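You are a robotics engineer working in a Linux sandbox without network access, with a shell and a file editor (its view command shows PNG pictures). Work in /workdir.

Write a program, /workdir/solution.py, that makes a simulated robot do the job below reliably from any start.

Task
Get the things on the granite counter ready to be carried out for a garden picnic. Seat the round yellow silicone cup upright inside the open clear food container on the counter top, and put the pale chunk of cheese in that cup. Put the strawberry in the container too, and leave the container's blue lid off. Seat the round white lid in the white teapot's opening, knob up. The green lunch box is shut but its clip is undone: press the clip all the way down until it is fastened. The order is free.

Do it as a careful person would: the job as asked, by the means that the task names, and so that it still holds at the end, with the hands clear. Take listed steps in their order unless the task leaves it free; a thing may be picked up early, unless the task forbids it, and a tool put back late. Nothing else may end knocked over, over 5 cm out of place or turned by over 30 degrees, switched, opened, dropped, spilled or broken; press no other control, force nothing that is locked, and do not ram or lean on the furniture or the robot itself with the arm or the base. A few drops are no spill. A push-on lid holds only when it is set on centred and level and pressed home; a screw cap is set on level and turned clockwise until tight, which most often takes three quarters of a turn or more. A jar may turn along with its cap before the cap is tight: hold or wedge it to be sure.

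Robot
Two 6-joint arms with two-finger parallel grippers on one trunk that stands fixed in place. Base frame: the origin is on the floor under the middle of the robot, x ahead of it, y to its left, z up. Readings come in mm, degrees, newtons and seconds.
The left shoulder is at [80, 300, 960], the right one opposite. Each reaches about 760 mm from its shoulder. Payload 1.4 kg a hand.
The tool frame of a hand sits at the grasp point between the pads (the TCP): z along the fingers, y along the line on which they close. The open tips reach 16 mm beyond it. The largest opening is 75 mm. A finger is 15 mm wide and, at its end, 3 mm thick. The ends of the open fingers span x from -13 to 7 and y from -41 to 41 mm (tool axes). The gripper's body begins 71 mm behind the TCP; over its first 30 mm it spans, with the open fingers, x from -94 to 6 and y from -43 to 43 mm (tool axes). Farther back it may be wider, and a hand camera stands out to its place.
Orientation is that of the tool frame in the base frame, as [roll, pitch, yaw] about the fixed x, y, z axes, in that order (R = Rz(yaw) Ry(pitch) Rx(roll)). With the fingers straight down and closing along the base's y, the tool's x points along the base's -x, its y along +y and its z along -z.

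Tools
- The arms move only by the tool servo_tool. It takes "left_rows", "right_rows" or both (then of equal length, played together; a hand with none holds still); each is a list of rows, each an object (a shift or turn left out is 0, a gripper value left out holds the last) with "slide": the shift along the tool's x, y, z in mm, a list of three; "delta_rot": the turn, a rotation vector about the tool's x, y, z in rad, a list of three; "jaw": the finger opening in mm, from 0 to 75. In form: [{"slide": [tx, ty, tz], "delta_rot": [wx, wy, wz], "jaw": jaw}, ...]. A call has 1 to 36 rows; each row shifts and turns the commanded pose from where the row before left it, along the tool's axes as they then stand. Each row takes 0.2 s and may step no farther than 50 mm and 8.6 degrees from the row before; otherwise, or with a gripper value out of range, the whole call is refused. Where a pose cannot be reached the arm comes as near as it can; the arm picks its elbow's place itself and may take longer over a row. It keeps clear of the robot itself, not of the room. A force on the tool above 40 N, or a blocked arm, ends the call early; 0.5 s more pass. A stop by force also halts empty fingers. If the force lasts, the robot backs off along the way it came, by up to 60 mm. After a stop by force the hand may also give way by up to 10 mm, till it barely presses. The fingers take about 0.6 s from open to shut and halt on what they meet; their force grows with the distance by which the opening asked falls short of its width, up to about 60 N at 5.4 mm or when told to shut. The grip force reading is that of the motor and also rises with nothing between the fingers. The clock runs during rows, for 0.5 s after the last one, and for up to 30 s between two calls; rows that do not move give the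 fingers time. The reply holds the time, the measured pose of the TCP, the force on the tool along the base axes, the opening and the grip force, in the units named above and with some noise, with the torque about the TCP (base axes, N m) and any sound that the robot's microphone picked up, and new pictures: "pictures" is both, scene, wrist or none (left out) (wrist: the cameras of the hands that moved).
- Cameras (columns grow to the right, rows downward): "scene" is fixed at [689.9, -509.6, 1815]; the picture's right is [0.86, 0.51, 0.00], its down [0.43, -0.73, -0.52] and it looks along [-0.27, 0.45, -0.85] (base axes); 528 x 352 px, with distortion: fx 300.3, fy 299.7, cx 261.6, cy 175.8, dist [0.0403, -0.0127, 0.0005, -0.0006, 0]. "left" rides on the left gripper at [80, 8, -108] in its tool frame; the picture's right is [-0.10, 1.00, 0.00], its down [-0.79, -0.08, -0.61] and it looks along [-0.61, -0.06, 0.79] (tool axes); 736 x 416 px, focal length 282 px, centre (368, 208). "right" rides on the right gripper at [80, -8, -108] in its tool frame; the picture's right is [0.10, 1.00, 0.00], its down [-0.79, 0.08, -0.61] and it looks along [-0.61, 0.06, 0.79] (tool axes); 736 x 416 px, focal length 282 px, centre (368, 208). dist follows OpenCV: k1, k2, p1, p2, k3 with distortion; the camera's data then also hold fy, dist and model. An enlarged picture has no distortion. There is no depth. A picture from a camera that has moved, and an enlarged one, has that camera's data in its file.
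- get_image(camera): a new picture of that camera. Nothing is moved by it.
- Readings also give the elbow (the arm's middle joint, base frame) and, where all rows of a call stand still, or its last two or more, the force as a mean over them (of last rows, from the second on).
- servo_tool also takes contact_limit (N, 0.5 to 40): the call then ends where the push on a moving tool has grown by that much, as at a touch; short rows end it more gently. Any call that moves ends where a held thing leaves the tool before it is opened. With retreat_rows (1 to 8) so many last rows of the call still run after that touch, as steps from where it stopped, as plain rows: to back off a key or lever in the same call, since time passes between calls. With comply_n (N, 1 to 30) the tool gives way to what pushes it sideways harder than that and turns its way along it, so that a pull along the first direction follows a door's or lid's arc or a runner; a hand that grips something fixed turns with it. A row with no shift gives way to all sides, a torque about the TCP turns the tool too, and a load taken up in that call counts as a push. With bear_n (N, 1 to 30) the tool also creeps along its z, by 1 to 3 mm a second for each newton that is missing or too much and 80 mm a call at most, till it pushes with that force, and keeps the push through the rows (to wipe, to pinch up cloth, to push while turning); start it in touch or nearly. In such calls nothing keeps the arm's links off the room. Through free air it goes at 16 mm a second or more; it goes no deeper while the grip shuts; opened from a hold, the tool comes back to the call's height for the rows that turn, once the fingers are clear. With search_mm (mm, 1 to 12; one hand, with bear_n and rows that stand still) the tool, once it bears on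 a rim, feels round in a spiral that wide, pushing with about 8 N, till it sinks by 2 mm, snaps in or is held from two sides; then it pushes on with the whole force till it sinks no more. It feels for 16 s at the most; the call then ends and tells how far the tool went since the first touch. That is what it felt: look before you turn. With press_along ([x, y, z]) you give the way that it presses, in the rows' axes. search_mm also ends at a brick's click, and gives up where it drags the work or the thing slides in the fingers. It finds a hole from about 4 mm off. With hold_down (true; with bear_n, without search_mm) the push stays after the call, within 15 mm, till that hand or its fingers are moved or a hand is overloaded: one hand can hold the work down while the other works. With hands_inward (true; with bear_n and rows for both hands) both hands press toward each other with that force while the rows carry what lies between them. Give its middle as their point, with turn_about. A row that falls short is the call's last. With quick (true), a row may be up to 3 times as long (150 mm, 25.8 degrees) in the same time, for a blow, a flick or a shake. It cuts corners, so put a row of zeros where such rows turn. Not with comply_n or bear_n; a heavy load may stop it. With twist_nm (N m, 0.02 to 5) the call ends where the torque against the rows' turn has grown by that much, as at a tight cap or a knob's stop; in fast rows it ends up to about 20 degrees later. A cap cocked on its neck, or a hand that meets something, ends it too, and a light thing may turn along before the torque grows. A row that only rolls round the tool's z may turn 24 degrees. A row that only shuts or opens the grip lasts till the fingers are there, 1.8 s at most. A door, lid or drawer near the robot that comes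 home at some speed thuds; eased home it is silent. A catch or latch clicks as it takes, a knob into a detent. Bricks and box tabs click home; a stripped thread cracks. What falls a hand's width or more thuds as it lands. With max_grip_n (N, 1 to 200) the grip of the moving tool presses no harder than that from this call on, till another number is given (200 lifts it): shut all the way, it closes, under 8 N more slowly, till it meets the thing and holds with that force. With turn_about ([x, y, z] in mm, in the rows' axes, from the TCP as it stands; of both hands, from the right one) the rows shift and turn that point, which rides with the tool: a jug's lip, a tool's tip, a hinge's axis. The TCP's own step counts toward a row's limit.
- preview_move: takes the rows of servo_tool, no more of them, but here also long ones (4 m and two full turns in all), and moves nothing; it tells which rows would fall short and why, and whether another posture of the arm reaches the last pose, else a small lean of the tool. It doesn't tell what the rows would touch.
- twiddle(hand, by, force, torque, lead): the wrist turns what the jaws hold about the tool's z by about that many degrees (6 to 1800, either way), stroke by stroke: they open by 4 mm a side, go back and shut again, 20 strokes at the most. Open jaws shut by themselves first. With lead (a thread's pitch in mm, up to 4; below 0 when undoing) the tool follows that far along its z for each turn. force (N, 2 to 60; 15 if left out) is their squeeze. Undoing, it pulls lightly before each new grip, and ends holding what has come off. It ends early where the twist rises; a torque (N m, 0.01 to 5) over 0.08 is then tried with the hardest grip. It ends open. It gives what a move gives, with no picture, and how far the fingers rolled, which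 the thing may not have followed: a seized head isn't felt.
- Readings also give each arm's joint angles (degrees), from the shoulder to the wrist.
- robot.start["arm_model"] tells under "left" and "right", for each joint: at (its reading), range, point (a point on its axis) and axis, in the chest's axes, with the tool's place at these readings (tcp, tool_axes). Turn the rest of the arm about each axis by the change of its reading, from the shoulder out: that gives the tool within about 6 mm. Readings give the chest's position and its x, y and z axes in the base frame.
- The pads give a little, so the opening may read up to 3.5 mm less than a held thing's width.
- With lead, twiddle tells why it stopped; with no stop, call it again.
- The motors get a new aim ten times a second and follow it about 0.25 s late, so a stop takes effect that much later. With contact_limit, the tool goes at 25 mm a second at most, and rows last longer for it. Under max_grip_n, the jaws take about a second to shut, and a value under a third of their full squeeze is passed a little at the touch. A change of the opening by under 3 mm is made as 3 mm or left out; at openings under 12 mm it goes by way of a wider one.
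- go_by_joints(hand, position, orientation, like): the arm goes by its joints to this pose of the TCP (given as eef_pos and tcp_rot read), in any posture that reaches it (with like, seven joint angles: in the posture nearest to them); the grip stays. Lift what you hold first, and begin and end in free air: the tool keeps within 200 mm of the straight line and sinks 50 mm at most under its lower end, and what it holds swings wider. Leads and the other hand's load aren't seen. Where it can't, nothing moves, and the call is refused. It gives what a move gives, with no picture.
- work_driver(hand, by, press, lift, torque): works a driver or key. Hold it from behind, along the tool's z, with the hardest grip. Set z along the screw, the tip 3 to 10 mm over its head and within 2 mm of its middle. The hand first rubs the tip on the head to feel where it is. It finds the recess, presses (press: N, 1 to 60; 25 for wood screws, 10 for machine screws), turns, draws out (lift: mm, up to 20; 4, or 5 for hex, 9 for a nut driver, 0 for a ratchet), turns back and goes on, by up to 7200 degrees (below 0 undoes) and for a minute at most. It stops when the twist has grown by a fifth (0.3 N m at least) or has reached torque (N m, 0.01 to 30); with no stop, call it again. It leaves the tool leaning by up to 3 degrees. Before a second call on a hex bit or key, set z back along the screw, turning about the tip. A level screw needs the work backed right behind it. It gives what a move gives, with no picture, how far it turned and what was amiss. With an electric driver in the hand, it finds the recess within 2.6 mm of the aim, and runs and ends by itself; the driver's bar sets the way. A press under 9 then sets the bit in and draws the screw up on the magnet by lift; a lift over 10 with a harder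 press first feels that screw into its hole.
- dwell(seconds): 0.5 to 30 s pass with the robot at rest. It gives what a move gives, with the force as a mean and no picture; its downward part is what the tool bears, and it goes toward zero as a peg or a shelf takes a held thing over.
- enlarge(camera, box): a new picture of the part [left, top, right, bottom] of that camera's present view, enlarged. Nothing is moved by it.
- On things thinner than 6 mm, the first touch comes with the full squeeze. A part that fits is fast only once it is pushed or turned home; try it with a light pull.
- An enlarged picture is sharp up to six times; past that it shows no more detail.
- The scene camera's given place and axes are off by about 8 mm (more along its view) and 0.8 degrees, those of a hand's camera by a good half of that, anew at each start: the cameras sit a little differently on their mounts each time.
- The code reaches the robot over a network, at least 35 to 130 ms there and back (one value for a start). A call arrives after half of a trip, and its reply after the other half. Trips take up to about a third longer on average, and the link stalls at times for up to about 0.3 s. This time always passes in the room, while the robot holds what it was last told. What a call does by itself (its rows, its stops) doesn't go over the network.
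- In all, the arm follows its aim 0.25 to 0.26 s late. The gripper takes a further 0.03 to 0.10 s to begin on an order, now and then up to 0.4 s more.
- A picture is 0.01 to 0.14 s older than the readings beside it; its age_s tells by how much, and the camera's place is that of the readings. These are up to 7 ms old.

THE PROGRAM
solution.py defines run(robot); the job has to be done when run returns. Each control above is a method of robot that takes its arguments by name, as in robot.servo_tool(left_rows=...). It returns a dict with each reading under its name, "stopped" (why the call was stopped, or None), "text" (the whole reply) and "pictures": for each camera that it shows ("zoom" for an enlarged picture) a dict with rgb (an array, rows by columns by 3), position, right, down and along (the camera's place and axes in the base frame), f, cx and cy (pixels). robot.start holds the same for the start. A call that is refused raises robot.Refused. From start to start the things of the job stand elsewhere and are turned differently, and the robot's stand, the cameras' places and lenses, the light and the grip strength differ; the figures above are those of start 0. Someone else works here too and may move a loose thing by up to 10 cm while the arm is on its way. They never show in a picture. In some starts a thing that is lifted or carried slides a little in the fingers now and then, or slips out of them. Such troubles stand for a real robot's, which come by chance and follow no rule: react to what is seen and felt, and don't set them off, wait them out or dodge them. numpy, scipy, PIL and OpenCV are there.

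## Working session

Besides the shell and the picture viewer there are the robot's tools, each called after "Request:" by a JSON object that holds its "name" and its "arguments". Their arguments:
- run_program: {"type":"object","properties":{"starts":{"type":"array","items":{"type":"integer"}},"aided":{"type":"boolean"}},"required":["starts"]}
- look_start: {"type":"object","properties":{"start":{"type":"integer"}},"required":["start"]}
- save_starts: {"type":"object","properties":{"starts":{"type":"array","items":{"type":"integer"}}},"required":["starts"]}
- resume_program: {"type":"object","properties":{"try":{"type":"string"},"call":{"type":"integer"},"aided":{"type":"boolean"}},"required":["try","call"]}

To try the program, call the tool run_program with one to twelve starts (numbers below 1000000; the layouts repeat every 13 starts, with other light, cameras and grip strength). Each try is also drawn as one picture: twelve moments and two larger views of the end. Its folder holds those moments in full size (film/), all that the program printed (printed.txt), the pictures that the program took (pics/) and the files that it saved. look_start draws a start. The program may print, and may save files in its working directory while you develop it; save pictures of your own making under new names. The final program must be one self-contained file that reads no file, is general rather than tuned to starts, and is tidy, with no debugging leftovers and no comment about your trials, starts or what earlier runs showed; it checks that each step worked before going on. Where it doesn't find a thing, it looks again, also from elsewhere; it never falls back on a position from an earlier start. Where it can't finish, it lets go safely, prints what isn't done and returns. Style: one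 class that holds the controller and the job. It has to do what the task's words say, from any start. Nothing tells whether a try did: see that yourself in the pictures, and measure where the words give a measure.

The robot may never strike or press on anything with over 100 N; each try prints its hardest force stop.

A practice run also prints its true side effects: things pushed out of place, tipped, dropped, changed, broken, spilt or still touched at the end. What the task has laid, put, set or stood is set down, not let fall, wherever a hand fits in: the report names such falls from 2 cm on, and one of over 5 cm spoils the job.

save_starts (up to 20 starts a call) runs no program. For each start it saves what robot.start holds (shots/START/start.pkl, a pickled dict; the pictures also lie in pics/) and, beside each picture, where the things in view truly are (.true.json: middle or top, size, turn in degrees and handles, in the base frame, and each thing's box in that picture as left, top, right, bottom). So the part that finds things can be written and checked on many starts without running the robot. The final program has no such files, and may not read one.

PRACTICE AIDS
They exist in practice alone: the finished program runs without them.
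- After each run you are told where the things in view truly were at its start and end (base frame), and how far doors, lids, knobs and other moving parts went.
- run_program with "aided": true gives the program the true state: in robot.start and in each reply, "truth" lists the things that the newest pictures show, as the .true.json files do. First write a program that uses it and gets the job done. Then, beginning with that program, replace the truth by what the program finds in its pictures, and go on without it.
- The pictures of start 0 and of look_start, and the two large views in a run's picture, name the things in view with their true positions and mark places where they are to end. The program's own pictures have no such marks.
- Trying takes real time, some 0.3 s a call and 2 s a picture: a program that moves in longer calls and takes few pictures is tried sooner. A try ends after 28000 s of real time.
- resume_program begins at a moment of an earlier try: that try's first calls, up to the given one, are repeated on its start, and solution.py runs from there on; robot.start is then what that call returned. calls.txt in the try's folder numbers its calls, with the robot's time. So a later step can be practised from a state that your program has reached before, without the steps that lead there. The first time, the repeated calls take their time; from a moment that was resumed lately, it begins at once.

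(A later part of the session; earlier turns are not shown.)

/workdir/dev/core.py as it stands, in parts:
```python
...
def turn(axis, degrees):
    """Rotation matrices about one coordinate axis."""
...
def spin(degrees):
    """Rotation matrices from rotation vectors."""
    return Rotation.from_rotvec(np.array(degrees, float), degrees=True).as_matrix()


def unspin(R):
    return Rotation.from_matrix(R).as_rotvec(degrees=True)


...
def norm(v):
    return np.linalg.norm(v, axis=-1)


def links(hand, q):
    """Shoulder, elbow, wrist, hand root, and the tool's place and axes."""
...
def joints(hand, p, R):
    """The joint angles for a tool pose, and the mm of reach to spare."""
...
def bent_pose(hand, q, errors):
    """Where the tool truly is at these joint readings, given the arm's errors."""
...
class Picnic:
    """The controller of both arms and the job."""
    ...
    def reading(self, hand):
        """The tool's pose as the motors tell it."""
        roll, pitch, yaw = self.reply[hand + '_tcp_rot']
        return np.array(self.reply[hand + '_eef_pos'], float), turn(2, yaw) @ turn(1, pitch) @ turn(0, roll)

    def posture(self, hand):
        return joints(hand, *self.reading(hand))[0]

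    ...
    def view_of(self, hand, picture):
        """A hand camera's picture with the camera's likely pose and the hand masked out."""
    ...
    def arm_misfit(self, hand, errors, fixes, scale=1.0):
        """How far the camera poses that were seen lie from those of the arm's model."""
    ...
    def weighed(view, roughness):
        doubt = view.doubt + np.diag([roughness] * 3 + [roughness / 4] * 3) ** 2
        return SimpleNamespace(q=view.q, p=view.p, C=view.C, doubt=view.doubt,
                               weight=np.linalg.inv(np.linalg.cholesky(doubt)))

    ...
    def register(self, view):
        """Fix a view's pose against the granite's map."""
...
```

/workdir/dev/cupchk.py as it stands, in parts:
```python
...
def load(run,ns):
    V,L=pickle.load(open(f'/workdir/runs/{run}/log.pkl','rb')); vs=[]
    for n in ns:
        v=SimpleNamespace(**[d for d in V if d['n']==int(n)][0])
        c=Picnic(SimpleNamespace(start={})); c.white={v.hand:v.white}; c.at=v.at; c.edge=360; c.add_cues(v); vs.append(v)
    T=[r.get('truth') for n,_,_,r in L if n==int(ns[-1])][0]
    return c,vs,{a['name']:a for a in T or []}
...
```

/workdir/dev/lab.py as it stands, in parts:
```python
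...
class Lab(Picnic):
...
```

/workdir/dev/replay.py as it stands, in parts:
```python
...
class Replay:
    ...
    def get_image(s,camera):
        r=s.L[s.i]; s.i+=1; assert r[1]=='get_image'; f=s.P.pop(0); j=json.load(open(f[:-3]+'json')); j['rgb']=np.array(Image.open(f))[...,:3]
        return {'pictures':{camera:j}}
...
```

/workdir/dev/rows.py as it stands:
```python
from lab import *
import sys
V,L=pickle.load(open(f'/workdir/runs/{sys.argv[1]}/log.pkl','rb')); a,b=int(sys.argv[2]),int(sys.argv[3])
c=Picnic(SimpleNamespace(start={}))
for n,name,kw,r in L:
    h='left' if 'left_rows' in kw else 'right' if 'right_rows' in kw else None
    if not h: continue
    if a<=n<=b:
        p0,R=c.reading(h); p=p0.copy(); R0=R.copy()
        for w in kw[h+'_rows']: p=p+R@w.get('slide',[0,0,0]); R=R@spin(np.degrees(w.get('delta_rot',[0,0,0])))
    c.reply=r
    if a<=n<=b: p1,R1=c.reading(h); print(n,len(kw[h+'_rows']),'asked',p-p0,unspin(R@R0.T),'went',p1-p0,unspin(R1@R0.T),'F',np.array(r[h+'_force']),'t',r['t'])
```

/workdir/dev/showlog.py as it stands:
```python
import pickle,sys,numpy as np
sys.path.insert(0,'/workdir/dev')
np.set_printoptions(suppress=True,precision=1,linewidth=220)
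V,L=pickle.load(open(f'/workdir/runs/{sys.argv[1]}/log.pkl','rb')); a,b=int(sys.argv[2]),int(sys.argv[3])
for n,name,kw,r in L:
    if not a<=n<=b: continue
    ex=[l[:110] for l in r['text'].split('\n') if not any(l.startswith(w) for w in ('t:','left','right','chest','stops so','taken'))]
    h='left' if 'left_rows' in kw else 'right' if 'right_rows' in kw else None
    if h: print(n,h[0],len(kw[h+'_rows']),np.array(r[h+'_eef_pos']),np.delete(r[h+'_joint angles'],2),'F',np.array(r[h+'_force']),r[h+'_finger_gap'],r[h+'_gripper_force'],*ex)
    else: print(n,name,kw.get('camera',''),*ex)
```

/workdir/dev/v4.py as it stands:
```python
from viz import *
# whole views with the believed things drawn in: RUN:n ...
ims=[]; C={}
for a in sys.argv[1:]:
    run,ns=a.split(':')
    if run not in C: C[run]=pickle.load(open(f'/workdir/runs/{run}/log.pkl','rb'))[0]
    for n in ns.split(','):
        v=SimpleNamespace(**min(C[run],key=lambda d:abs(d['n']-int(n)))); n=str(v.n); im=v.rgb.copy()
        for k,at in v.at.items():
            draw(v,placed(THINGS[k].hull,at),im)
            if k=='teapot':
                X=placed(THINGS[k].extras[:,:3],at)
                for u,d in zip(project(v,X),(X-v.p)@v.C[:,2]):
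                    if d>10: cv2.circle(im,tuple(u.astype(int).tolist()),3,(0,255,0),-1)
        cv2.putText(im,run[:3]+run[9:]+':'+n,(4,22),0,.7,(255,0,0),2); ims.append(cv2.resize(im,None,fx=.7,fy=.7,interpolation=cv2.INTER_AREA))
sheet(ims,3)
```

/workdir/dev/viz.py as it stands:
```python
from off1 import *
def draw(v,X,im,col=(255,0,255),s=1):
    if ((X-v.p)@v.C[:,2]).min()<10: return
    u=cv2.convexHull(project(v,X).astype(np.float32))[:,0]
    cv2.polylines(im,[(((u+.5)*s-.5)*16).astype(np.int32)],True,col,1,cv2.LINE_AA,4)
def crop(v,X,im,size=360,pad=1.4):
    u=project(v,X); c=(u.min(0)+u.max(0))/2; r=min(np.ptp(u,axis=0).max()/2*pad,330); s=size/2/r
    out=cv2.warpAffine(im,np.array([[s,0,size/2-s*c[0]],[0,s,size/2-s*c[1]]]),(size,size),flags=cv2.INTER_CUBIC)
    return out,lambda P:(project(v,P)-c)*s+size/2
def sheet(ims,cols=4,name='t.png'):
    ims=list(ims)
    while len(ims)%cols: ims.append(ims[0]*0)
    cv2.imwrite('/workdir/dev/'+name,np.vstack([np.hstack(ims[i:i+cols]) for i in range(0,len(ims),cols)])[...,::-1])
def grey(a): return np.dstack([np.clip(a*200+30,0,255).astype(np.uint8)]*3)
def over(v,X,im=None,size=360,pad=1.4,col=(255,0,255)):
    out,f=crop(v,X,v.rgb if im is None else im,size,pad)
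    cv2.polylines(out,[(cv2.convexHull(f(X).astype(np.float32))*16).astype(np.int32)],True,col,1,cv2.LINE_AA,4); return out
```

View /workdir/dev/t.png

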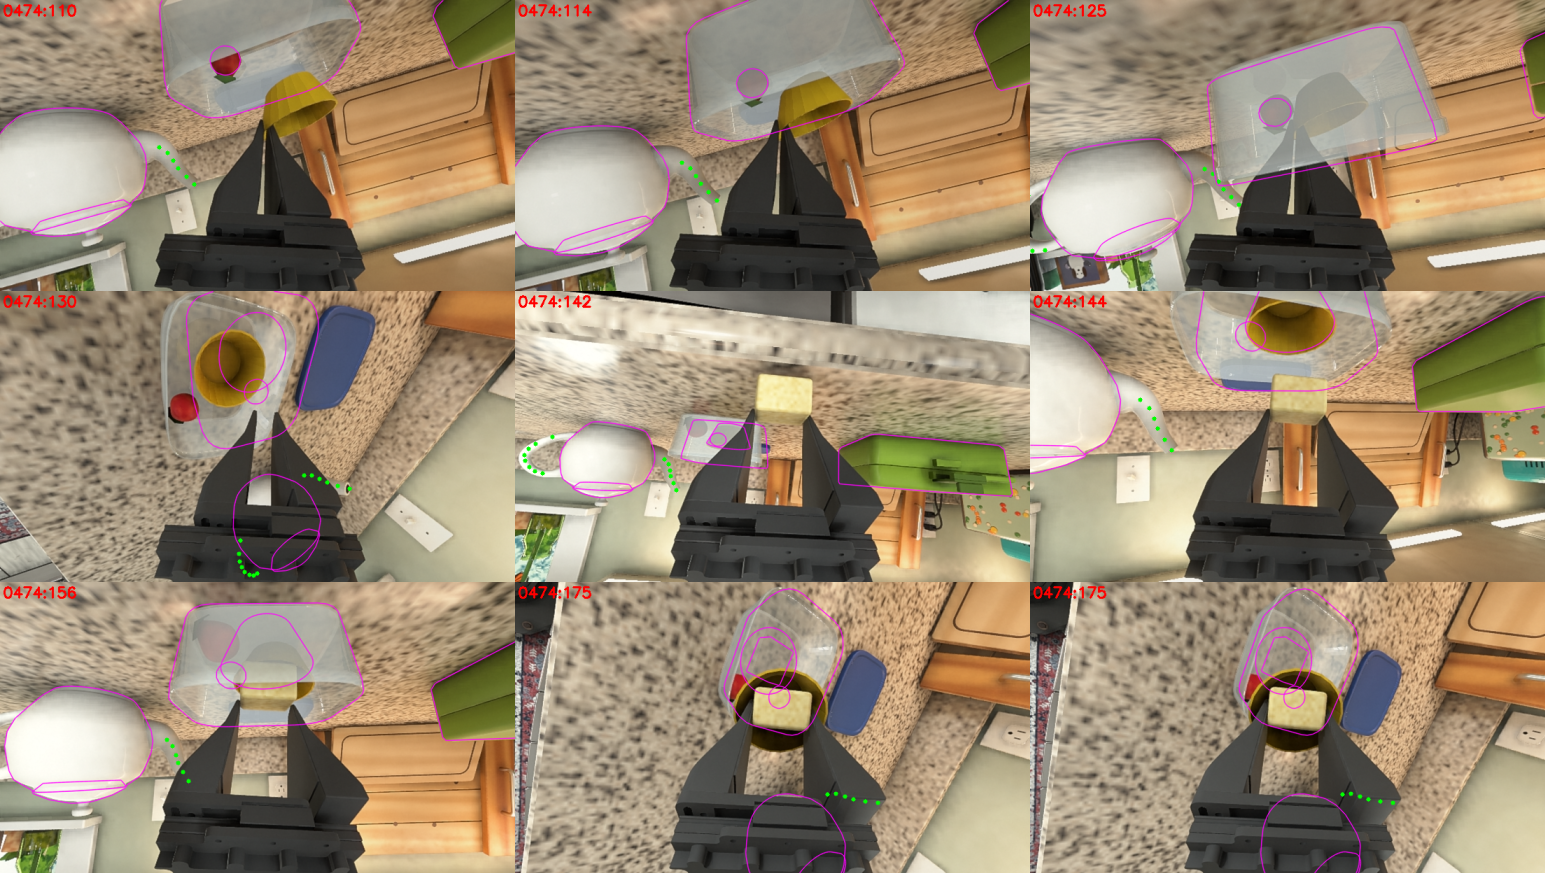

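```bash
cd /workdir/dev && python3 rows.py 047_start4 157 173 | cut -c1-120 | awk 'NR<3||NR>11'; python3 rows.py 047_start3 47 58| cut -c1-130; sed -n '/put risk/,/sunk/p' ../runs/047_start3/log.txt | head -12 | cut -c1-180;  python3 v4.py 047_start5:46,58,86,99 047_start3:46,51,64,98,159
```

```text
157 3 asked [ -0.9   1.4 -23.4] [-0.7  0.7  0.3] went [  7.5   0.2 -15.2] [-0.2 -1.6 -0.6] F [4.5 0.3 6.3] t 287.4
158 2 asked [-8.4  1.2 -8.2] [-0.5  2.3  0.9] went [-1.4  1.  -0.8] [-0.1  0.3  0.4] F [ 0.2 -1.3  4. ] t 288.4
168 2 asked [2.3 0.5 2.4] [ 0.2 -0.4 -0. ] went [ 0.1  0.3 -0.1] [0.2 0.3 0.2] F [-5.  -3.   2.5] t 298.5
169 2 asked [2.1 0.2 2.5] [ 0.2 -0.4 -0.1] went [ 0.5 -0.3  0.2] [-0.1  0.2 -0.2] F [-4.  -1.9  1.4] t 299.5
171 4 asked [0. 0. 0.] [0. 0. 0.] went [ 0.   0.4 -0.1] [-0.1  0.1  0.2] F [-6.4 -2.8  2.9] t 301.2
172 4 asked [ 0.7 -2.6 21.9] [ 0.  -0.1 -0.2] went [-5.3 -4.   0.9] [-1.1  2.8 -0.2] F [-7.  -2.6 -2.2] t 302.6
173 5 asked [-0.5  1.1 63.6] [ 1.2 -2.8 -0.1] went [-4.8 -1.6 59.6] [ 0.9 -1.2  0.3] F [-12.5  -5.4  -6.4] t 304.3
47 2 asked [-5.  -1.3  7.7] [ 0.2 -0.9 -0.3] went [-5.4 -1.7  3.9] [ 0.  -0.3 -0.3] F [7.3 0.9 1.1] t 82.2
48 2 asked [ 4.2  0.8 -9.6] [ 0.   0.7 -0. ] went [ 1.4  0.7 -1.5] [-0.  -0.4  0. ] F [-7.5 -0.5 -5.2] t 83.3
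49 2 asked [ 2.8  0.1 -8.1] [ 0.1  1.1 -0. ] went [ 0.6 -0.7 -1.7] [0.2 0.3 0.1] F [-1.4  0.4 -0.5] t 84.2
50 2 asked [ 2.1  0.8 -6.3] [-0.1  0.6  0.1] went [ 3.7  0.9 -8.2] [-0.1  0.9 -0.1] F [-2.5  0.2 -0.9] t 85.2
52 2 asked [-2.3 -0.4  0.7] [-0.1  0.1 -0.1] went [ 0.1 -0.3  0.2] [0.  0.1 0. ] F [2.1 1.1 1.3] t 86.8
53 2 asked [-2.4 -0.1  0.5] [-0.1 -0.  -0.1] went [ -1.8  -0.3 -12.7] [-0.3  1.4 -0.3] F [4.8 0.3 1.4] t 87.7
54 3 asked [-0.8  0.2 13.2] [ 0.1 -1.5  0. ] went [-1.3 -0.4 10.9] [ 0.1 -1.2 -0. ] F [5.6 0.7 1.4] t 88.9
55 2 asked [0.7 0.6 2.3] [ 0.  -0.3  0.1] went [-0.1  0.4  0.3] [ 0.  -0.   0.1] F [ 0.1  0.3 -3.5] t 89.8
56 36 asked [ -4.5   2.5 -30. ] [0. 0. 0.] went [ -1.7   3.7 -24.2] [-0.1 -0.7 -0.1] F [6.7 0.7 2.3] t 97.6
57 23 asked [ 4.5 -2.5  0.1] [0. 0. 0.] went [ 2.2 -2.4  0.2] [ 0.1 -0.  -0. ] F [ 0.5  0.  -1.9] t 102.8
58 4 asked [-5.3 -1.6 45.4] [ 0.2 -1.4  0.1] went [-4.5 -1.1 41.5] [ 0.1 -1.4 -0.1] F [-0.6 -0.3 -3.5] t 104.1
   put risk 0.3419523509197688 [  0.    0.  110.5]
 [45] look right 188 moved [  0.5  -0.4 -12.8] at [ 625.5 -250.4 1118. ] tilt 52
   hold [ 0.4 -0.  -0.1  0.3  0.2 -0.3  0. ]
   in hand lid [ 627.9 -250.  1097.1] [  -0.5    7.9 -175.1] d [-0.4 -0.3 -0.2] sup 0.70 fill 0.41 gap 18.6 28.2 TRUE [ 631. -244. 1098.] 16.0 7
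   host teapot [ 679.5 -243.6  972.9] [  0.   0. 303.] d [2.1 1.4 0. ] sup 0.70 fill 0.68 gap 18.6 28.2 TRUE [ 679. -236.  973.] -53.0 0
 [51] look right False moved [0. 0. 0.] at [ 671.  -245.7 1073.9] tilt 61
   hold [-0.5  0.2  1.1 -0.1 -0.1  0.1  0. ]
   in hand lid [ 677.9 -244.7 1053.6] [   0.3   -1.  -174.3] d [ 1.2  0.4 -0.1] sup 0.59 fill 0.15 gap 18.6 28.0 TRUE [ 682. -239. 1077.] 17.0 5
   host teapot [ 686.3 -245.7  975.7] [  0.   0. 303.] d [ 8.9 -0.7  2.8] sup 0.14 fill 0.49 gap 18.6 28.0 TRUE [ 679. -236.  973.] -53.0 0
   sunk 16.36006515184522
   put risk 0.3356385943224953 [  0.    0.  110.5]
 [64] look right 160 moved [ 1.  -1.  14.4] at [ 624.7 -251.1 1132.4] tilt 55
```

View /workdir/dev/t.png

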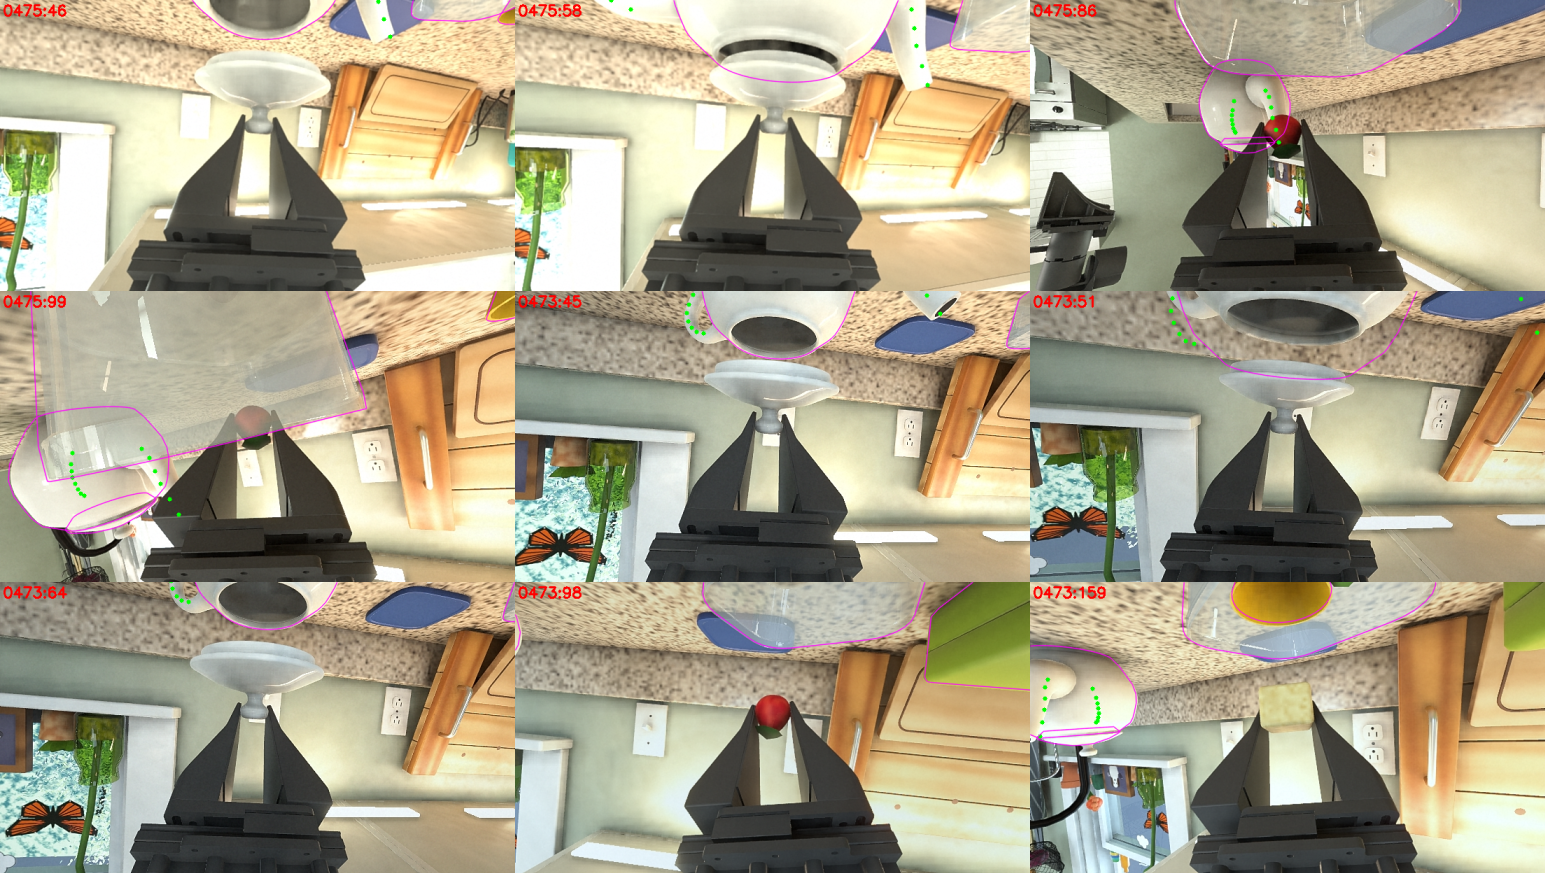

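```bash
cd /workdir/dev && cat > lash.py <<'E'
from viz import *
import os
def history(L,hand):
    """postures along the way, and index of the posture after each call"""
    c=Picnic(SimpleNamespace(start={})); Q=[]; idx={}; prev=None
    for n,name,kw,r in L:
        if name=='servo_tool':
            c.reply=r; q1=c.posture(hand)
            if hand+'_rows' in kw and prev is not None:
                p,R=links(hand,prev)[4:]; path=[]
                for w in kw[hand+'_rows']:
                    p=p+R@w.get('slide',[0,0,0]); R=R@spin(np.degrees(w.get('delta_rot',[0,0,0]))); path.append(joints(hand,p,R)[0])
                path=np.array(path); 
                if len(path)>6: Q+=list((path+(q1-path[-1]))[:-2])
            Q.append(q1); prev=q1
        idx[n]=len(Q)-1
    return np.array(Q),idx
def play(Q,b):
    s=np.zeros(6); S=[s]
    for d in np.diff(Q,axis=0): s=np.clip(s+d,-b,b); S.append(s)
    return np.array(S)
def study(run):
    V,L=pickle.load(open(f'../runs/{run}/log.pkl','rb')); st=pickle.load(open(f'../runs/{run}/surveyed.pkl','rb'))
    c=Picnic(SimpleNamespace(start={})); c.mount=st['mount']
    for hand in SIDE:
        vs=[SimpleNamespace(**d) for d in V if d['hand']==hand and d.get('sure')]
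        if len(vs)<8: continue
        Q,idx=history(L,hand); I=[idx[v.n] for v in vs]
        def mis(x,use):
            S=play(Q,np.abs(x[22:])+1e-6)[I]*use
            F=[]
            for v,s in zip(vs,S): f=c.weighed(v,.7); f.q=v.q-s; F.append(f)
            return np.r_[c.arm_misfit(hand,x[:22],F),x[22:]/1.5]
        out=[]
        for use in (0,1):
            r=optimize.least_squares(lambda x:mis(x,use),np.r_[st['errors'][hand],np.full(6,.5*use)],diff_step=None)
            m=r.fun[:6*len(vs)].reshape(-1,6); out.append(f'rms {np.sqrt((m**2).mean()):.2f} max {abs(m).max():.1f}')
        print(run,hand,len(vs),*out,'b',np.abs(r.x[22:]).round(2).tolist())
if __name__=='__main__':
    for run in sys.argv[1:]: study(run)
E
python3 lash.py 047_start3 047_start4 047_start5 040_start2 040_start3 040_start5 040_start12 034_start9 034_start1
```

```text
047_start3 left 26 rms 0.81 max 2.7 rms 0.64 max 2.6 b [0.12, 0.03, 0.01, 0.02, 0.07, 0.02]
047_start3 right 9 rms 2.33 max 11.1 rms 2.14 max 9.4 b [0.02, 0.0, 0.35, 0.0, 0.0, 0.06]
047_start4 left 29 rms 0.42 max 1.4 rms 0.31 max 1.4 b [0.11, 0.0, 0.0, 0.0, 0.02, 0.03]
047_start4 right 60 rms 0.66 max 2.3 rms 0.40 max 2.1 b [0.13, 0.04, 0.0, 0.01, 0.04, 0.03]
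047_start5 left 25 rms 0.55 max 2.0 rms 0.29 max 0.9 b [0.15, 0.02, 0.01, 0.02, 0.05, 0.01]
047_start5 right 10 rms 0.68 max 2.5 rms 0.57 max 2.4 b [0.18, 0.04, 0.03, 0.0, 0.05, 0.04]
040_start2 left 10 rms 0.65 max 2.3 rms 0.47 max 1.2 b [0.09, 0.04, 0.0, 0.01, 0.0, 0.01]
040_start2 right 18 rms 0.55 max 1.8 rms 0.35 max 1.4 b [0.1, 0.04, 0.02, 0.02, 0.09, 0.03]
040_start3 left 96 rms 0.95 max 6.2 rms 0.88 max 6.0 b [0.11, 0.04, 0.0, 0.01, 0.02, 0.03]
040_start3 right 21 rms 1.30 max 5.6 rms 1.27 max 5.6 b [0.11, 0.04, 0.0, 0.03, 0.04, 0.02]
040_start5 left 38 rms 0.66 max 2.4 rms 0.40 max 1.4 b [0.14, 0.03, 0.0, 0.0, 0.08, 0.03]
040_start5 right 54 rms 0.60 max 2.0 rms 0.41 max 1.9 b [0.14, 0.05, 0.0, 0.0, 0.06, 0.0]
040_start12 left 29 rms 1.00 max 7.4 rms 0.82 max 7.4 b [0.17, 0.03, 0.0, 0.01, 0.05, 0.03]
040_start12 right 54 rms 0.80 max 2.7 rms 0.49 max 1.7 b [0.13, 0.03, 0.0, 0.0, 0.06, 0.05]
034_start9 left 10 rms 0.71 max 2.3 rms 0.27 max 0.8 b [0.15, 0.05, 0.02, 0.02, 0.02, 0.04]
034_start9 right 36 rms 0.73 max 2.8 rms 0.42 max 2.6 b [0.15, 0.04, 0.02, 0.02, 0.09, 0.06]
034_start1 left 9 rms 0.59 max 1.5 rms 0.37 max 1.1 b [0.11, 0.05, 0.03, 0.03, 0.06, 0.06]
034_start1 right 47 rms 0.71 max 2.2 rms 0.39 max 2.0 b [0.15, 0.04, 0.0, 0.0, 0.04, 0.02]
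```

```bash
cd /workdir/dev && python3 showlog.py 047_start3 43 57 | cut -c1-150; ls ../runs/047_start3/pics | sed -n 30,50p | tr '\n' ' '; cat > drift.py <<'E'
from viz import *
for run in sys.argv[1:]:
    V,L=pickle.load(open(f'../runs/{run}/log.pkl','rb')); P=[f for f in sorted(glob.glob(f'/workdir/runs/{run}/pics/*.json')) if '/000_' not in f and 'true' not in f]
    c=Picnic(SimpleNamespace(start={})); out=[]
    for n,name,kw,r in L:
        if name=='servo_tool': c.reply=r
        elif name=='get_image':
            j=json.load(open(P.pop(0))); h=kw['camera']; p,R=c.reading(h); d=np.array(j['position'])-(p+R@[80,8*SIDE[h],-108])
            if norm(d)>1: out.append(f'{n}{h[0]}{d}')
    print(run,*out)
print(j, r.keys())
E
python3 drift.py 047_start3 047_start4 047_start5 040_start12
```

```text
43 get_image right
44 r 13 [ 630.3 -245.1 1154.5] [ 5.1 34.4 37.8 46.9 89.4  2.6] F [-12.6  -0.3 -10.2] 18.6 28.2
45 get_image right
46 r 4 [ 672.1 -239.5 1128.9] [ 5.1 31.4 57.9 19.5 88.6  1.9] F [11.8  0.7  4.5] 18.6 28.5
47 r 2 [ 666.7 -241.2 1132.8] [ 5.1 29.8 59.8 18.9 88.8  2. ] F [7.3 0.9 1.1] 18.6 28.0
48 r 2 [ 668.1 -240.5 1131.3] [ 5.2 29.8 60.4 18.  89.   2. ] F [-7.5 -0.5 -5.2] 18.6 28.1
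49 r 2 [ 668.7 -241.2 1129.6] [ 5.  30.1 60.1 18.2 88.7  2.1] F [-1.4  0.4 -0.5] 18.6 28.2
50 r 2 [ 672.4 -240.3 1121.4] [ 5.1 31.4 59.3 18.7 88.8  2.1] F [-2.5  0.2 -0.9] 18.6 28.0
51 get_image right
52 r 2 [ 672.5 -240.6 1121.6] [ 5.  31.4 59.2 18.8 88.7  2.1] F [2.1 1.1 1.3] 18.6 28.1
53 r 2 [ 670.7 -240.9 1108.9] [ 5.2 31.5 60.8 18.7 89.2  2.1] F [4.8 0.3 1.4] 18.6 28.0
54 r 3 [ 669.4 -241.3 1119.8] [ 5.1 30.7 60.4 18.6 89.1  2.1] F [5.6 0.7 1.4] 18.6 28.0
55 r 2 [ 669.3 -240.9 1120.1] [ 5.2 30.6 60.5 18.5 89.1  2.1] F [ 0.1  0.3 -3.5] 18.6 28.4
56 r 36 [ 667.6 -237.2 1095.9] [ 5.7 28.7 69.6 10.7 89.7  2.1] F [6.7 0.7 2.3] 18.6 28.1
57 r 23 [ 669.8 -239.6 1096.1] [ 5.4 29.2 68.7 11.1 89.4  2.1] F [ 0.5  0.  -1.9] 18.6 28.1
037_right.png 042_right.json 042_right.png 046_right.json 046_right.png 052_right.json 052_right.png 055_right.json 055_right.png 062_right.json 062_right.png 075_left.json 075_left.png 079_right.json 079_right.png 086_right.json 086_right.png 094_right.json 094_right.png 100_right.json 100_right.png 047_start3 7l[ 1.6  0.2 -0.1] 9l[ 1.5  0.2 -0.1] 11l[1.4 0.3 0.1] 13l[ 1.3  0.  -0.1] 15l[1.5 0.6 0. ] 17l[ 1.2 -0.  -0.2] 21r[ 0.9  0.1 -1.1] 23r[ 1.   0.2 -1.1] 25r[ 1.1  0.1 -1.4] 29r[ 0.9 -0.5 -0.7] 31r[ 1.   0.  -1.2] 34r[ 0.7 -0.1 -1. ] 38r[ 0.9 -0.2 -1.4] 43r[ 0.8  0.1 -1.2] 45r[ 0.8 -0.1 -0.7] 51r[ 0.7 -0.4 -1.2] 61l[1.6 0.3 0. ] 64r[ 0.9  0.2 -1.4] 70r[ 1.  -0.5 -1. ] 76r[ 1.   0.2 -1.1] 81r[ 1.   0.2 -1.2] 83r[ 0.4  0.3 -1.3] 86l[ 1.3  0.  -0. ] 88l[1.9 0.1 0.2] 90l[ 1.3  0.2 -0. ] 92l[1.4 0.2 0.2] 96l[2.  0.2 0.5] 98l[ 2.1 -0.   1.4] 102r[ 0.5 -0.6 -1.5] 105l[ 1.4 -0.1  0.1] 108l[1.6 0.5 0.2] 115l[1.4 0.2 0.1] 120l[ 1.3 -0.  -0.5] 122l[ 1.9  0.3 -0.1] 124l[1.6 0.6 0.3] 127l[1.5 0.3 0.2] 131l[1.5 0.4 0. ] 133l[1.8 0.2 0.2] 137l[1.8 0.3 0.3] 141l[1.4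 0.4 0.2] 146l[ 1.4  0.8 -0. ] 148l[ 1.3  0.1 -0.4] 150l[ 1.1  0.3 -0.2] 153l[ 1.5  0.2 -0.3] 157l[ 1.6  0.2 -0.2] 159l[ 1.6  0.4 -0. ] 163r[ 0.4  0.1 -1.5] 166l[1.4 0.2 0.1] 170l[1.6 0.1 0.1] 177l[ 1.4  0.1 -0. ] 182l[ 1.4  0.1 -0.5]
047_start4 9l[ 0.1  1.2 -0.3] 13l[-0.1  1.2 -0.2] 15l[0.2 1.6 0.1] 21r[ 0.3  0.7 -1.4] 23r[ 0.5  0.4 -1.3] 25r[ 0.5  0.8 -1.1] 27r[ 0.2  0.8 -1.2] 29r[ 0.8  0.4 -2.1] 31r[ 0.4  0.7 -1.2] 34r[ 0.6  0.7 -1. ] 42r[ 0.6  0.6 -1.2] 44r[ 0.6  0.9 -1. ] 52r[ 0.5  1.  -1.1] 57r[ 0.6  0.7 -1.2] 59r[ 0.4  0.5 -1.3] 61r[ 0.3  0.9 -1.5] 63r[ 0.4  0.3 -1.5] 65r[ 0.3  1.  -1.2] 67r[ 0.5  0.1 -1.1] 69r[ 0.3  0.9 -1.4] 71r[ 0.7  0.6 -0.8] 73r[-0.   0.6 -1.5] 76r[ 0.1  1.3 -0.8] 80r[ 0.6  0.5 -0.9] 82r[ 0.6  0.6 -1. ] 87r[ 0.6  0.5 -1.2] 90r[ 0.7  0.4 -1.3] 95r[ 0.7  0.6 -1.1] 97r[ 0.5  1.  -1. ] 100r[ 0.3  0.5 -1.2] 104r[ 0.6  0.8 -1.1] 108r[ 0.7  1.1 -1.1] 110r[ 0.5  0.8 -1.1] 114r[ 0.6  0.8 -1.1] 125r[ 0.7  0.7 -1.1] 132r[ 0.7  0.6 -1.3] 134r[ 0.8  0.8 -0.9] 138r[ 0.6  0.6 -1.3] 142r[ 0.4  0.8 -1.1] 144r[ 0.6  0.7 -0.9] 147l[-0.3  1.1 -0.3] 150r[ 0.8  0.5 -1.3] 156r[ 0.7  0.4 -1.3] 170r[ 0.8  0.7 -1.2] 175r[ 0.6  0.7 -1.4] 178l[ 0.   1.  -0.3] 181r[ 0.2  0.8 -1.3] 183r[ 0.1  0.5 -1.3] 186l[-0.1  1.4 -0.9] 189r[ 0.7  0.4 -1.2] 196l[ 0.   1.3 -0.3] 198l[0.1 1.6 0.1] 203r[ 0.6  0.9 -1.4] 205r[ 0.2  0.6 -1.3] 207r[ 0.3  0.5 -1.5] 209r[ 0.7  0.3 -1.3] 211r[ 0.4  0.7 -1.4] 214l[ 0.2  1.  -0.2] 216l[-0.1  1.1 -0.3] 220l[-0.   1.5  0.1] 225r[ 0.5  0.4 -1.4] 227r[ 0.5  0.8 -1. ] 229r[ 0.2  0.8 -1.5] 231r[ 0.9  0.3 -1.1] 233r[ 0.2  0.9 -1.1] 236l[ 0.1  1.2 -0.1] 238l[ 0.4  1.1 -0.1] 240l[-0.2  1.1 -0.4] 242l[ 0.   1.3 -0.1] 247r[ 0.4  0.7 -1.1] 249r[ 0.5  0.9 -1. ] 251r[-0.   0.8 -0.9] 253r[ 1.1  0.1 -1.6] 255r[ 0.6  0.8 -1.3] 262l[-0.1  1.3 -0.1] 264l[ 0.3  1.2 -0.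 ] 269r[ 0.6  0.7 -1. ] 271r[ 0.5  0.8 -1.6] 273r[ 0.3  0.7 -1.5] 275r[ 0.6  0.6 -1.2] 277r[ 0.6  0.8 -1.2] 280l[0.2 1.4 0. ] 282l[ 0.1  1.  -0.2] 284l[-0.1  1.1 -0.1] 286l[ 0.4  1.4 -0.1] 291r[ 0.3  1.3 -1.4] 293r[ 0.2  1.2 -1.1] 297r[ 0.5  0.4 -1.3] 299r[ 0.7  1.  -1.2] 303l[-0.1  1.1 -0.6]
047_start5 15l[0.4 1.2 0.5] 21r[ 0.5  0.6 -0.8] 23r[ 0.6  0.4 -1. ] 25r[ 0.2  0.5 -1. ] 27r[ 0.2  0.2 -1.4] 29r[ 0.6 -0.  -1. ] 31r[ 0.4  0.4 -1.2] 34r[ 0.3  0.8 -1. ] 37r[ 0.6  0.6 -0.9] 40r[ 0.4  0.7 -0.6] 44r[ 0.8  0.4 -0.8] 53r[ 0.8  0.6 -0.9] 61r[ 0.7  0.2 -0.8] 66r[ 0.9  0.5 -0.4] 72r[ 0.2  0.7 -1.2] 90r[ 0.5  0.4 -0.8] 113l[ 0.1  1.  -0.1] 115l[1.  0.9 0.1] 119l[ 0.9  1.  -0.3] 141l[ 0.3  0.9 -0.3] 143l[0.5 0.9 0.1] 149l[0.3 1.  0.1] 153l[ 0.5  1.  -0.3]
040_start12 11l[-1.   0.  -0.1] 13l[-1.   0.3 -0.2] 15l[-1.3  0.3  0.8] 17l[-1.  -0.1 -0.3] 21r[ 0.1  0.5 -1.2] 23r[ 0.1  0.4 -1.2] 25r[ 0.   0.9 -1. ] 27r[-0.7  0.5 -1. ] 31r[-0.   0.8 -1.2] 34r[-0.2  0.7 -0.9] 44r[-0.6  0.7 -0.9] 46r[-0.2  0.5 -0.9] 48r[-0.1  0.5 -0.9] 57r[-0.1  1.1 -0.5] 62r[-0.1  0.5 -1.6] 64r[-0.3  0.5 -1.1] 66r[-0.1  0.6 -0.8] 76r[-0.3  0.8 -0.9] 95r[-0.4  0.7 -1. ] 97r[-0.3 -0.1 -1.1] 101r[ 0.   0.4 -1.3] 103r[-0.6  0.8 -1.1] 105r[-0.4  0.6 -1.1] 107r[ 0.  -0.1 -1.1] 111r[-0.6  0.8 -1.5] 113r[-0.6  0.6 -1.5] 115r[ 0.   0.  -2.1] 117r[-0.2  0.2 -1.1] 122l[-1.   0.2 -0.1] 124l[-1.   0.2 -1.2] 128l[-1.  -0.1 -0. ] 131r[-0.3  0.7 -1. ] 133r[ 0.   0.7 -0.9] 135r[-0.5  0.8 -1.4] 139r[-0.2  0.6 -1.3] 144l[-1.3  0.1 -0.1] 146l[-1.2  0.3 -0.1] 148l[-1.2  0.7  0.9] 153r[-0.3  0.9 -1.3] 155r[-0.1  0.8 -1.1] 157r[-0.6  0.5 -1.1] 164l[-1.   0.3 -0.7] 212r[ 0.1 -0.  -1.1] 231l[-1.   0.1  0.1] 237l[-1.1  0.1 -0.1] 240l[-1.  -0.1 -0.1] 246r[-0.1  1.4 -0.8] 249r[-0.2  0.3 -1.1] 255r[-0.2  0.7 -1. ] 264r[-0.4  0.7 -0.9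] 268r[ 0.2  0.7 -1.1] 271r[-0.3  0.8 -1.3] 276r[ 0.1  0.3 -1.4] 278r[ 0.   0.3 -1.1] 281l[-1.  -0.1 -0.1] 284l[-1.1  0.  -0.2] 289l[-1.   0.2 -0. ] 295l[-1.   0.2 -0.2] 306l[-1.   0.1 -0.3] 312r[-0.5  0.8 -1.6] 315r[-0.5  0.7 -1.5] 319r[-0.3  0.6 -1. ] 324r[-0.1  0.7 -1.2] 330r[-0.2  1.2 -1. ] 333r[-0.3  0.8 -0.8] 338r[-0.9  0.8 -0.9] 340r[ 0.1  1.  -2.1] 359r[-0.   0.6 -1. ] 362r[ 0.2  0.5 -0.9] 367r[ 0.   0.2 -1.4] 370l[-1.1 -0.4  0.1]
{'position': [582.4, 214.1, 1134.0], 'right': [-0.7417, 0.1313, -0.6578], 'down': [-0.4485, 0.632, 0.632], 'along': [0.4987, 0.7637, -0.4099], 'f': 282.2, 'cx': 368.0, 'cy': 208.0, 'age_s': 0.073} dict_keys(['stopped', 'text', 't', 'left_eef_pos', 'left_tcp_rot', 'left_force', 'left_moment', 'left_finger_gap', 'left_gripper_force', 'left_joint angles', 'left_elbow', 'right_eef_pos', 'right_tcp_rot', 'right_force', 'right_moment', 'right_finger_gap', 'right_gripper_force', 'right_joint angles', 'right_elbow', "left joints allow a turn about the tool's z of", 'chest position', 'chest axes', 'stops so far', 'truth'])
```

```bash
cd /workdir/dev && cat > resid.py <<'E'
from viz import *
run,hand=sys.argv[1:3]; thr=float(sys.argv[3]) if len(sys.argv)>3 else 0
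V,L=pickle.load(open(f'../runs/{run}/log.pkl','rb')); st=pickle.load(open(f'../runs/{run}/surveyed.pkl','rb'))
c=Picnic(SimpleNamespace(start={})); c.mount=st['mount']; e=st['errors'][hand]; print(e.round(1))
o,C=c.mount[hand]; F={}
for n,name,kw,r in L:
    if name=='servo_tool': last=r
    F[n]=(last[hand+'_force'],np.delete(last[hand+'_joint angles'],2))
for d in V:
    v=SimpleNamespace(**d)
    if v.hand!=hand or not d.get('sure'): continue
    p,R=bent_pose(hand,v.q,e); Rs=v.C@C.T; ps=v.p-Rs@o; sw=turn(2,v.q[0])
    if norm(ps-p)>thr: print(v.n,len(v.granite),v.q,'tcp',(ps-p)@sw,'rot',unspin(Rs@R.T)@sw,'sd',np.sqrt(np.diag(v.doubt)),np.array(F[v.n][0]))
E
python3 resid.py 047_start3 right; python3 resid.py 040_start3 right 4;  python3 resid.py 040_start12 left 4
```

```text
[-0.1  1.1 -2.9  7.3  0.6 -2.2 12.3 -0.  -8.6 -0.3 -0.6 -0.   0.2 -0.3 -3.2  0.1  0.4  0.1  0.8 -0.4 -0.  -0.1]
34 382 [ 21.5 -16.1 116.8  31.7  21.8  25.2] tcp [-5.4 -0.5 -9. ] rot [0.3 0.3 0.2] sd [0.1 0.2 0.1 0.  0.  0. ] [2.7 0.8 2. ]
43 365 [ 24.2 -19.4 135.4   3.3  28.2  20.8] tcp [ -7.9  -0.6 -10.7] rot [0.2 0.4 0.1] sd [0.1 0.2 0.1 0.  0.  0. ] [ 1.  -0.4 -3.2]
45 188 [ 5.1 34.4 37.9 46.8 -0.7  2.6] tcp [ -0.7   0.6 -15.3] rot [0.1 2.7 0.1] sd [0.3 0.3 0.3 0.  0.  0. ] [-12.6  -0.3 -10.2]
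64 160 [ 5.2 32.2 42.1 44.  -0.6  2.3] tcp [ 1.3 -1.3 -0.5] rot [0.2 0.3 0. ] sd [0.6 0.5 0.4 0.  0.  0.1] [7.4 1.5 4.5]
70 86 [ 5.4 30.3 62.4 19.9  0.   6.4] tcp [-0.6 -0.6 -0.2] rot [ 0.1  0.2 -0.1] sd [0.3 1.  0.5 0.  0.1 0.1] [-3.6 -0.1 -2. ]
81 193 [ -1.1  30.1  56.8  35.5 -11.4  29.5] tcp [-0.3  1.3 -0.7] rot [ 0.1  0.3 -0. ] sd [0.2 0.4 0.3 0.  0.  0. ] [8.3 0.  3.3]
83 230 [ -5.   25.5  66.5  36.8 -39.9 -81.3] tcp [-0.2 -0.2 -1.4] rot [-0.1  0.3 -0.2] sd [0.3 0.2 0.3 0.  0.  0. ] [3.5 0.1 0.8]
102 198 [  41.5   44.3   45.2   41.     6.2 -100.8] tcp [ 0.5 -1.8  2.2] rot [-0.2  0.2 -0.1] sd [0.3 0.3 0.3 0.1 0.1 0. ] [-9.3 -8.7 -4.8]
163 160 [  42.7   40.2   52.3   37.7    6.3 -100.2] tcp [ 0.5 -1.3  1.8] rot [-0.3  0.3 -0.1] sd [0.3 0.4 0.3 0.1 0.1 0. ] [-5.1 -6.  -2.7]
[ 0.3  1.  -3.3  8.   0.7 -0.1 15.4 -5.  -7.  -0.4 -1.4  0.1  0.   0.8  0.2 -0.5 -0.1 -1.3  1.9 -0.5  1.1 -0.3]
49 191 [ 4.7 35.4 36.9 49.  -1.   1.3] tcp [-2.9 -3.6  5.2] rot [-0.6 -0.8 -0.6] sd [0.3 0.3 0.3 0.  0.  0. ] [5.6 1.4 4. ]
78 168 [-10.6  22.6  80.1  33.4 -26.5  98.6] tcp [-7.4 -1.8  1.7] rot [-0.2 -1.3  0. ] sd [0.2 0.2 0.3 0.  0.  0. ] [-5.9  1.7 -2.8]
80 189 [-14.1   0.8 102.7  42.5 -28.   79. ] tcp [-9.5 -1.5 -7. ] rot [-0.3 -0.4  0. ] sd [0.1 0.2 0.2 0.  0.  0. ] [ 5.2 -0.7  2.5]
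82 343 [  7.2  -0.  103.3  23.5  -3.2   0.9] tcp [-7.7 -4.  -5.1] rot [-0.4 -0.4 -0.7] sd [0.1 0.2 0.1 0.  0.  0. ] [ 1.7 -0.3 -2.9]
85 362 [  7.8  -1.6 120.9  -1.2  -2.8   0.7] tcp [-11.2  -3.9  -5.2] rot [-0.5 -0.5 -0.7] sd [0.1 0.2 0.1 0.  0.  0. ] [4.3 0.2 2.8]
88 168 [  7.6   0.6 124.5  -6.2  -2.9   0.8] tcp [-12.3  -2.4  -3.7] rot [-0.5 -0.6 -0.6] sd [0.1 0.2 0.1 0.  0.  0.1] [-4.1 -0.4  0.1]
92 321 [  7.7  -1.4 118.7   2.4  -2.9   0.8] tcp [-10.9  -3.2  -6.1] rot [-0.6 -0.3 -0.6] sd [0.1 0.2 0.1 0.  0.  0. ] [-1.2 -0.5 -6.5]
94 198 [ 5.4 32.5 40.5 45.9 -1.7  2.2] tcp [-2.1 -3.7  7. ] rot [-0.5 -1.  -0.5] sd [0.3 0.4 0.3 0.  0.  0. ] [-9.2 -0.3 -8.6]
99 87 [ 5.3 41.  41.7 36.5 -0.7  2.2] tcp [-3.7 -5.   7.8] rot [-0.4 -1.1 -0.6] sd [0.3 0.6 0.3 0.  0.1 0.1] [-12.9  -1.7  -7.3]
110 168 [  6.8  32.7  49.9  41.6  -2.  -16.9] tcp [-2.3 -6.1  5.8] rot [-0.5 -1.1 -0.8] sd [0.3 0.3 0.3 0.  0.  0. ] [3.6 0.4 3.5]
112 137 [14.  25.1 66.3 34.6 31.8 80.6] tcp [-4.2 -0.3  3.1] rot [ 0.7 -0.7  0.1] sd [0.4 0.3 0.4 0.  0.  0.1] [4.1 0.8 0.9]
114 252 [ -11.3   37.2   47.8   54.5  -57.4 -101.1] tcp [ 2.6 -8.6  7.4] rot [-0.4 -2.4 -1.6] sd [0.3 0.2 0.3 0.  0.  0. ] [ 1.1 -1.1  3.2]
262 261 [ 26.6  37.8  50.1  58.7 -30.6  74.8] tcp [-1.4 -0.6  4.8] rot [-0.3 -1.2  0.2] sd [0.1 0.2 0.2 0.  0.  0. ] [-11.7  -5.2  -5.3]
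264 287 [40.8 35.3 47.3 62.  -0.2 97.5] tcp [1.5 2.5 6.4] rot [ 0.3 -1.1  0.3] sd [0.1 0.2 0.2 0.  0.  0. ] [7.4 6.2 4.2]
323 298 [ 54.5  29.8  59.5  50.7   5.5 -88.5] tcp [4.8 0.2 9.5] rot [-0.2 -1.9 -0. ] sd [0.2 0.1 0.2 0.  0.  0. ] [-4.3 -6.6 -2.9]
340 287 [ 52.1  29.9  59.4  49.5   4.9 -90.8] tcp [ 4.4 -0.8  9.4] rot [-0.2 -2.  -0.1] sd [0.2 0.1 0.2 0.  0.  0. ] [-2.3 -3.5 -1.4]
360 345 [ 15.2  31.8  13.8  81.1   0.3 -90.8] tcp [ 0.1 -0.2  6.5] rot [-0.4 -2.1 -0.3] sd [0.2 0.2 0.2 0.  0.  0. ] [ 2.6  1.1 -1.1]
362 312 [10.  24.7 23.6 78.3  0.1 89.6] tcp [-1.3  0.8  4.1] rot [-0.1 -0.8  0.3] sd [0.2 0.3 0.2 0.  0.  0. ] [-4.1  0.3 -4.5]
364 307 [24.6 31.3 42.  80.2 -0.1  0.4] tcp [-0.7 -2.8  3.3] rot [-0.3 -0.4 -0.3] sd [0.1 0.1 0.1 0.  0.  0. ] [-0.9 -0.9 -0.4]
[-0.5  0.4 -0.5  3.5 -1.8 -2.4 14.4  2.7 -3.5  0.3 -0.8 -0.2 -0.1  0.2 -1.3 -0.1  0.3 -0.7  0.2 -0.   0.2 -0.1]
178 116 [-22.3  66.7  22.7  27.6  -5.1  -8.2] tcp [-8.6  0.1 -4.2] rot [0.1 0.1 0.2] sd [0.3 0.4 0.2 0.  0.  0.1] [ 6.7 -2.3  1.1]
```

```bash
cd /workdir && cat > solution.py <<'E'
import sys
sys.path.insert(0,'/workdir/dev')
from lab import *
def run(robot):
    c=Lab(robot,'/workdir/runs/047_start3/surveyed.pkl'); h='right'
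    for i in range(6):
        P=robot.get_image(camera=h); v=c.view_of(h,P['pictures'][h]); p0=v.p.copy(); c.register(v)
        print(v.sure,v.p-p0,P['pictures'][h].get('age_s'),[(a['centre'],a['tilt']) for a in P['truth'] if a['name']=='teapot lid'],c.posture(h),c.reply[h+'_force'])
        if i==1: c.play(h,[{},{}])
        if i==2: c.play(h,[{'slide':[-3,0,-3]},{}])
        if i==3: c.play(h,[{'slide':[-10,0,-10]},{}])
        if i==4: c.play(h,[{'slide':[10,0,10]},{}])
E
python3 - <<'E'
import pickle,sys
sys.path.insert(0,'/workdir/dev')
from lab import *
V,L=pickle.load(open('/workdir/runs/047_start3/log.pkl','rb'))
c=Picnic(SimpleNamespace(start={}))
for n,name,kw,r in L:
    if n in(44,63):
        p,R=c.reading('right')
        for w in kw['right_rows']:
            p=p+R@w.get('slide',[0,0,0]); R=R@spin(np.degrees(w.get('delta_rot',[0,0,0]))); print(n,p,joints('right',p,R)[0])
    if name=='servo_tool': c.reply=r
E
```

```text
44 [ 435.3 -208.  1027.7] [ 22.6 -14.9 127.4   6.8  25.8  19.2]
44 [ 457.7 -204.7 1046.1] [ 21.  -10.4 119.4  10.4  23.4  17.6]
44 [ 479.8 -202.8 1063.1] [ 19.5  -5.8 111.4  13.9  21.   16. ]
44 [ 501.4 -202.4 1078.7] [ 17.9  -1.3 103.4  17.4  18.5  14.4]
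44 [ 522.4 -203.3 1092.6] [16.3  3.2 95.3 20.9 16.1 12.8]
44 [ 542.5 -205.6 1105. ] [14.7  7.8 87.3 24.5 13.7 11.2]
44 [ 561.5 -209.2 1115.7] [13.1 12.3 79.3 28.  11.3  9.7]
44 [ 579.2 -214.1 1124.7] [11.5 16.8 71.3 31.5  8.9  8.1]
44 [ 595.6 -220.1 1132.1] [10.  21.4 63.2 35.   6.5  6.5]
44 [ 610.4 -227.2 1137.7] [ 8.4 25.9 55.2 38.6  4.1  4.9]
44 [ 623.4 -235.3 1141.5] [ 6.8 30.4 47.2 42.1  1.7  3.3]
44 [ 634.7 -244.2 1143.7] [ 5.2 34.9 39.2 45.6 -0.7  1.7]
44 [ 634.7 -244.2 1143.7] [ 5.2 34.9 39.2 45.6 -0.7  1.7]
63 [ 376.4 -402.8 1110.2] [-18.5   7.4  66.6  81.4  -1.2  -0.5]
63 [ 406.5 -397.1 1113.1] [-16.1   9.9  64.   77.7  -1.1  -0.2]
63 [ 436.2 -389.1 1116.6] [-13.8  12.5  61.4  74.   -1.    0. ]
63 [ 465.3 -378.6 1120.4] [-11.4  15.1  58.7  70.2  -1.    0.3]
63 [ 493.5 -365.8 1124.8] [-9.  17.7 56.1 66.5 -0.9  0.6]
63 [ 520.7 -350.7 1129.5] [-6.7 20.3 53.4 62.7 -0.9  0.9]
63 [ 546.5 -333.5 1134.7] [-4.3 22.8 50.8 59.  -0.8  1.2]
63 [ 570.7 -314.1 1140.2] [-2.  25.4 48.2 55.3 -0.8  1.5]
63 [ 593.3 -292.8 1146.1] [ 0.4 28.  45.5 51.5 -0.7  1.7]
63 [ 613.9 -269.7 1152.2] [ 2.8 30.6 42.9 47.8 -0.7  2. ]
63 [ 632.4 -245.1 1158.7] [ 5.1 33.2 40.3 44.1 -0.6  2.3]
63 [ 632.4 -245.1 1158.7] [ 5.1 33.2 40.3 44.1 -0.6  2.3]
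```

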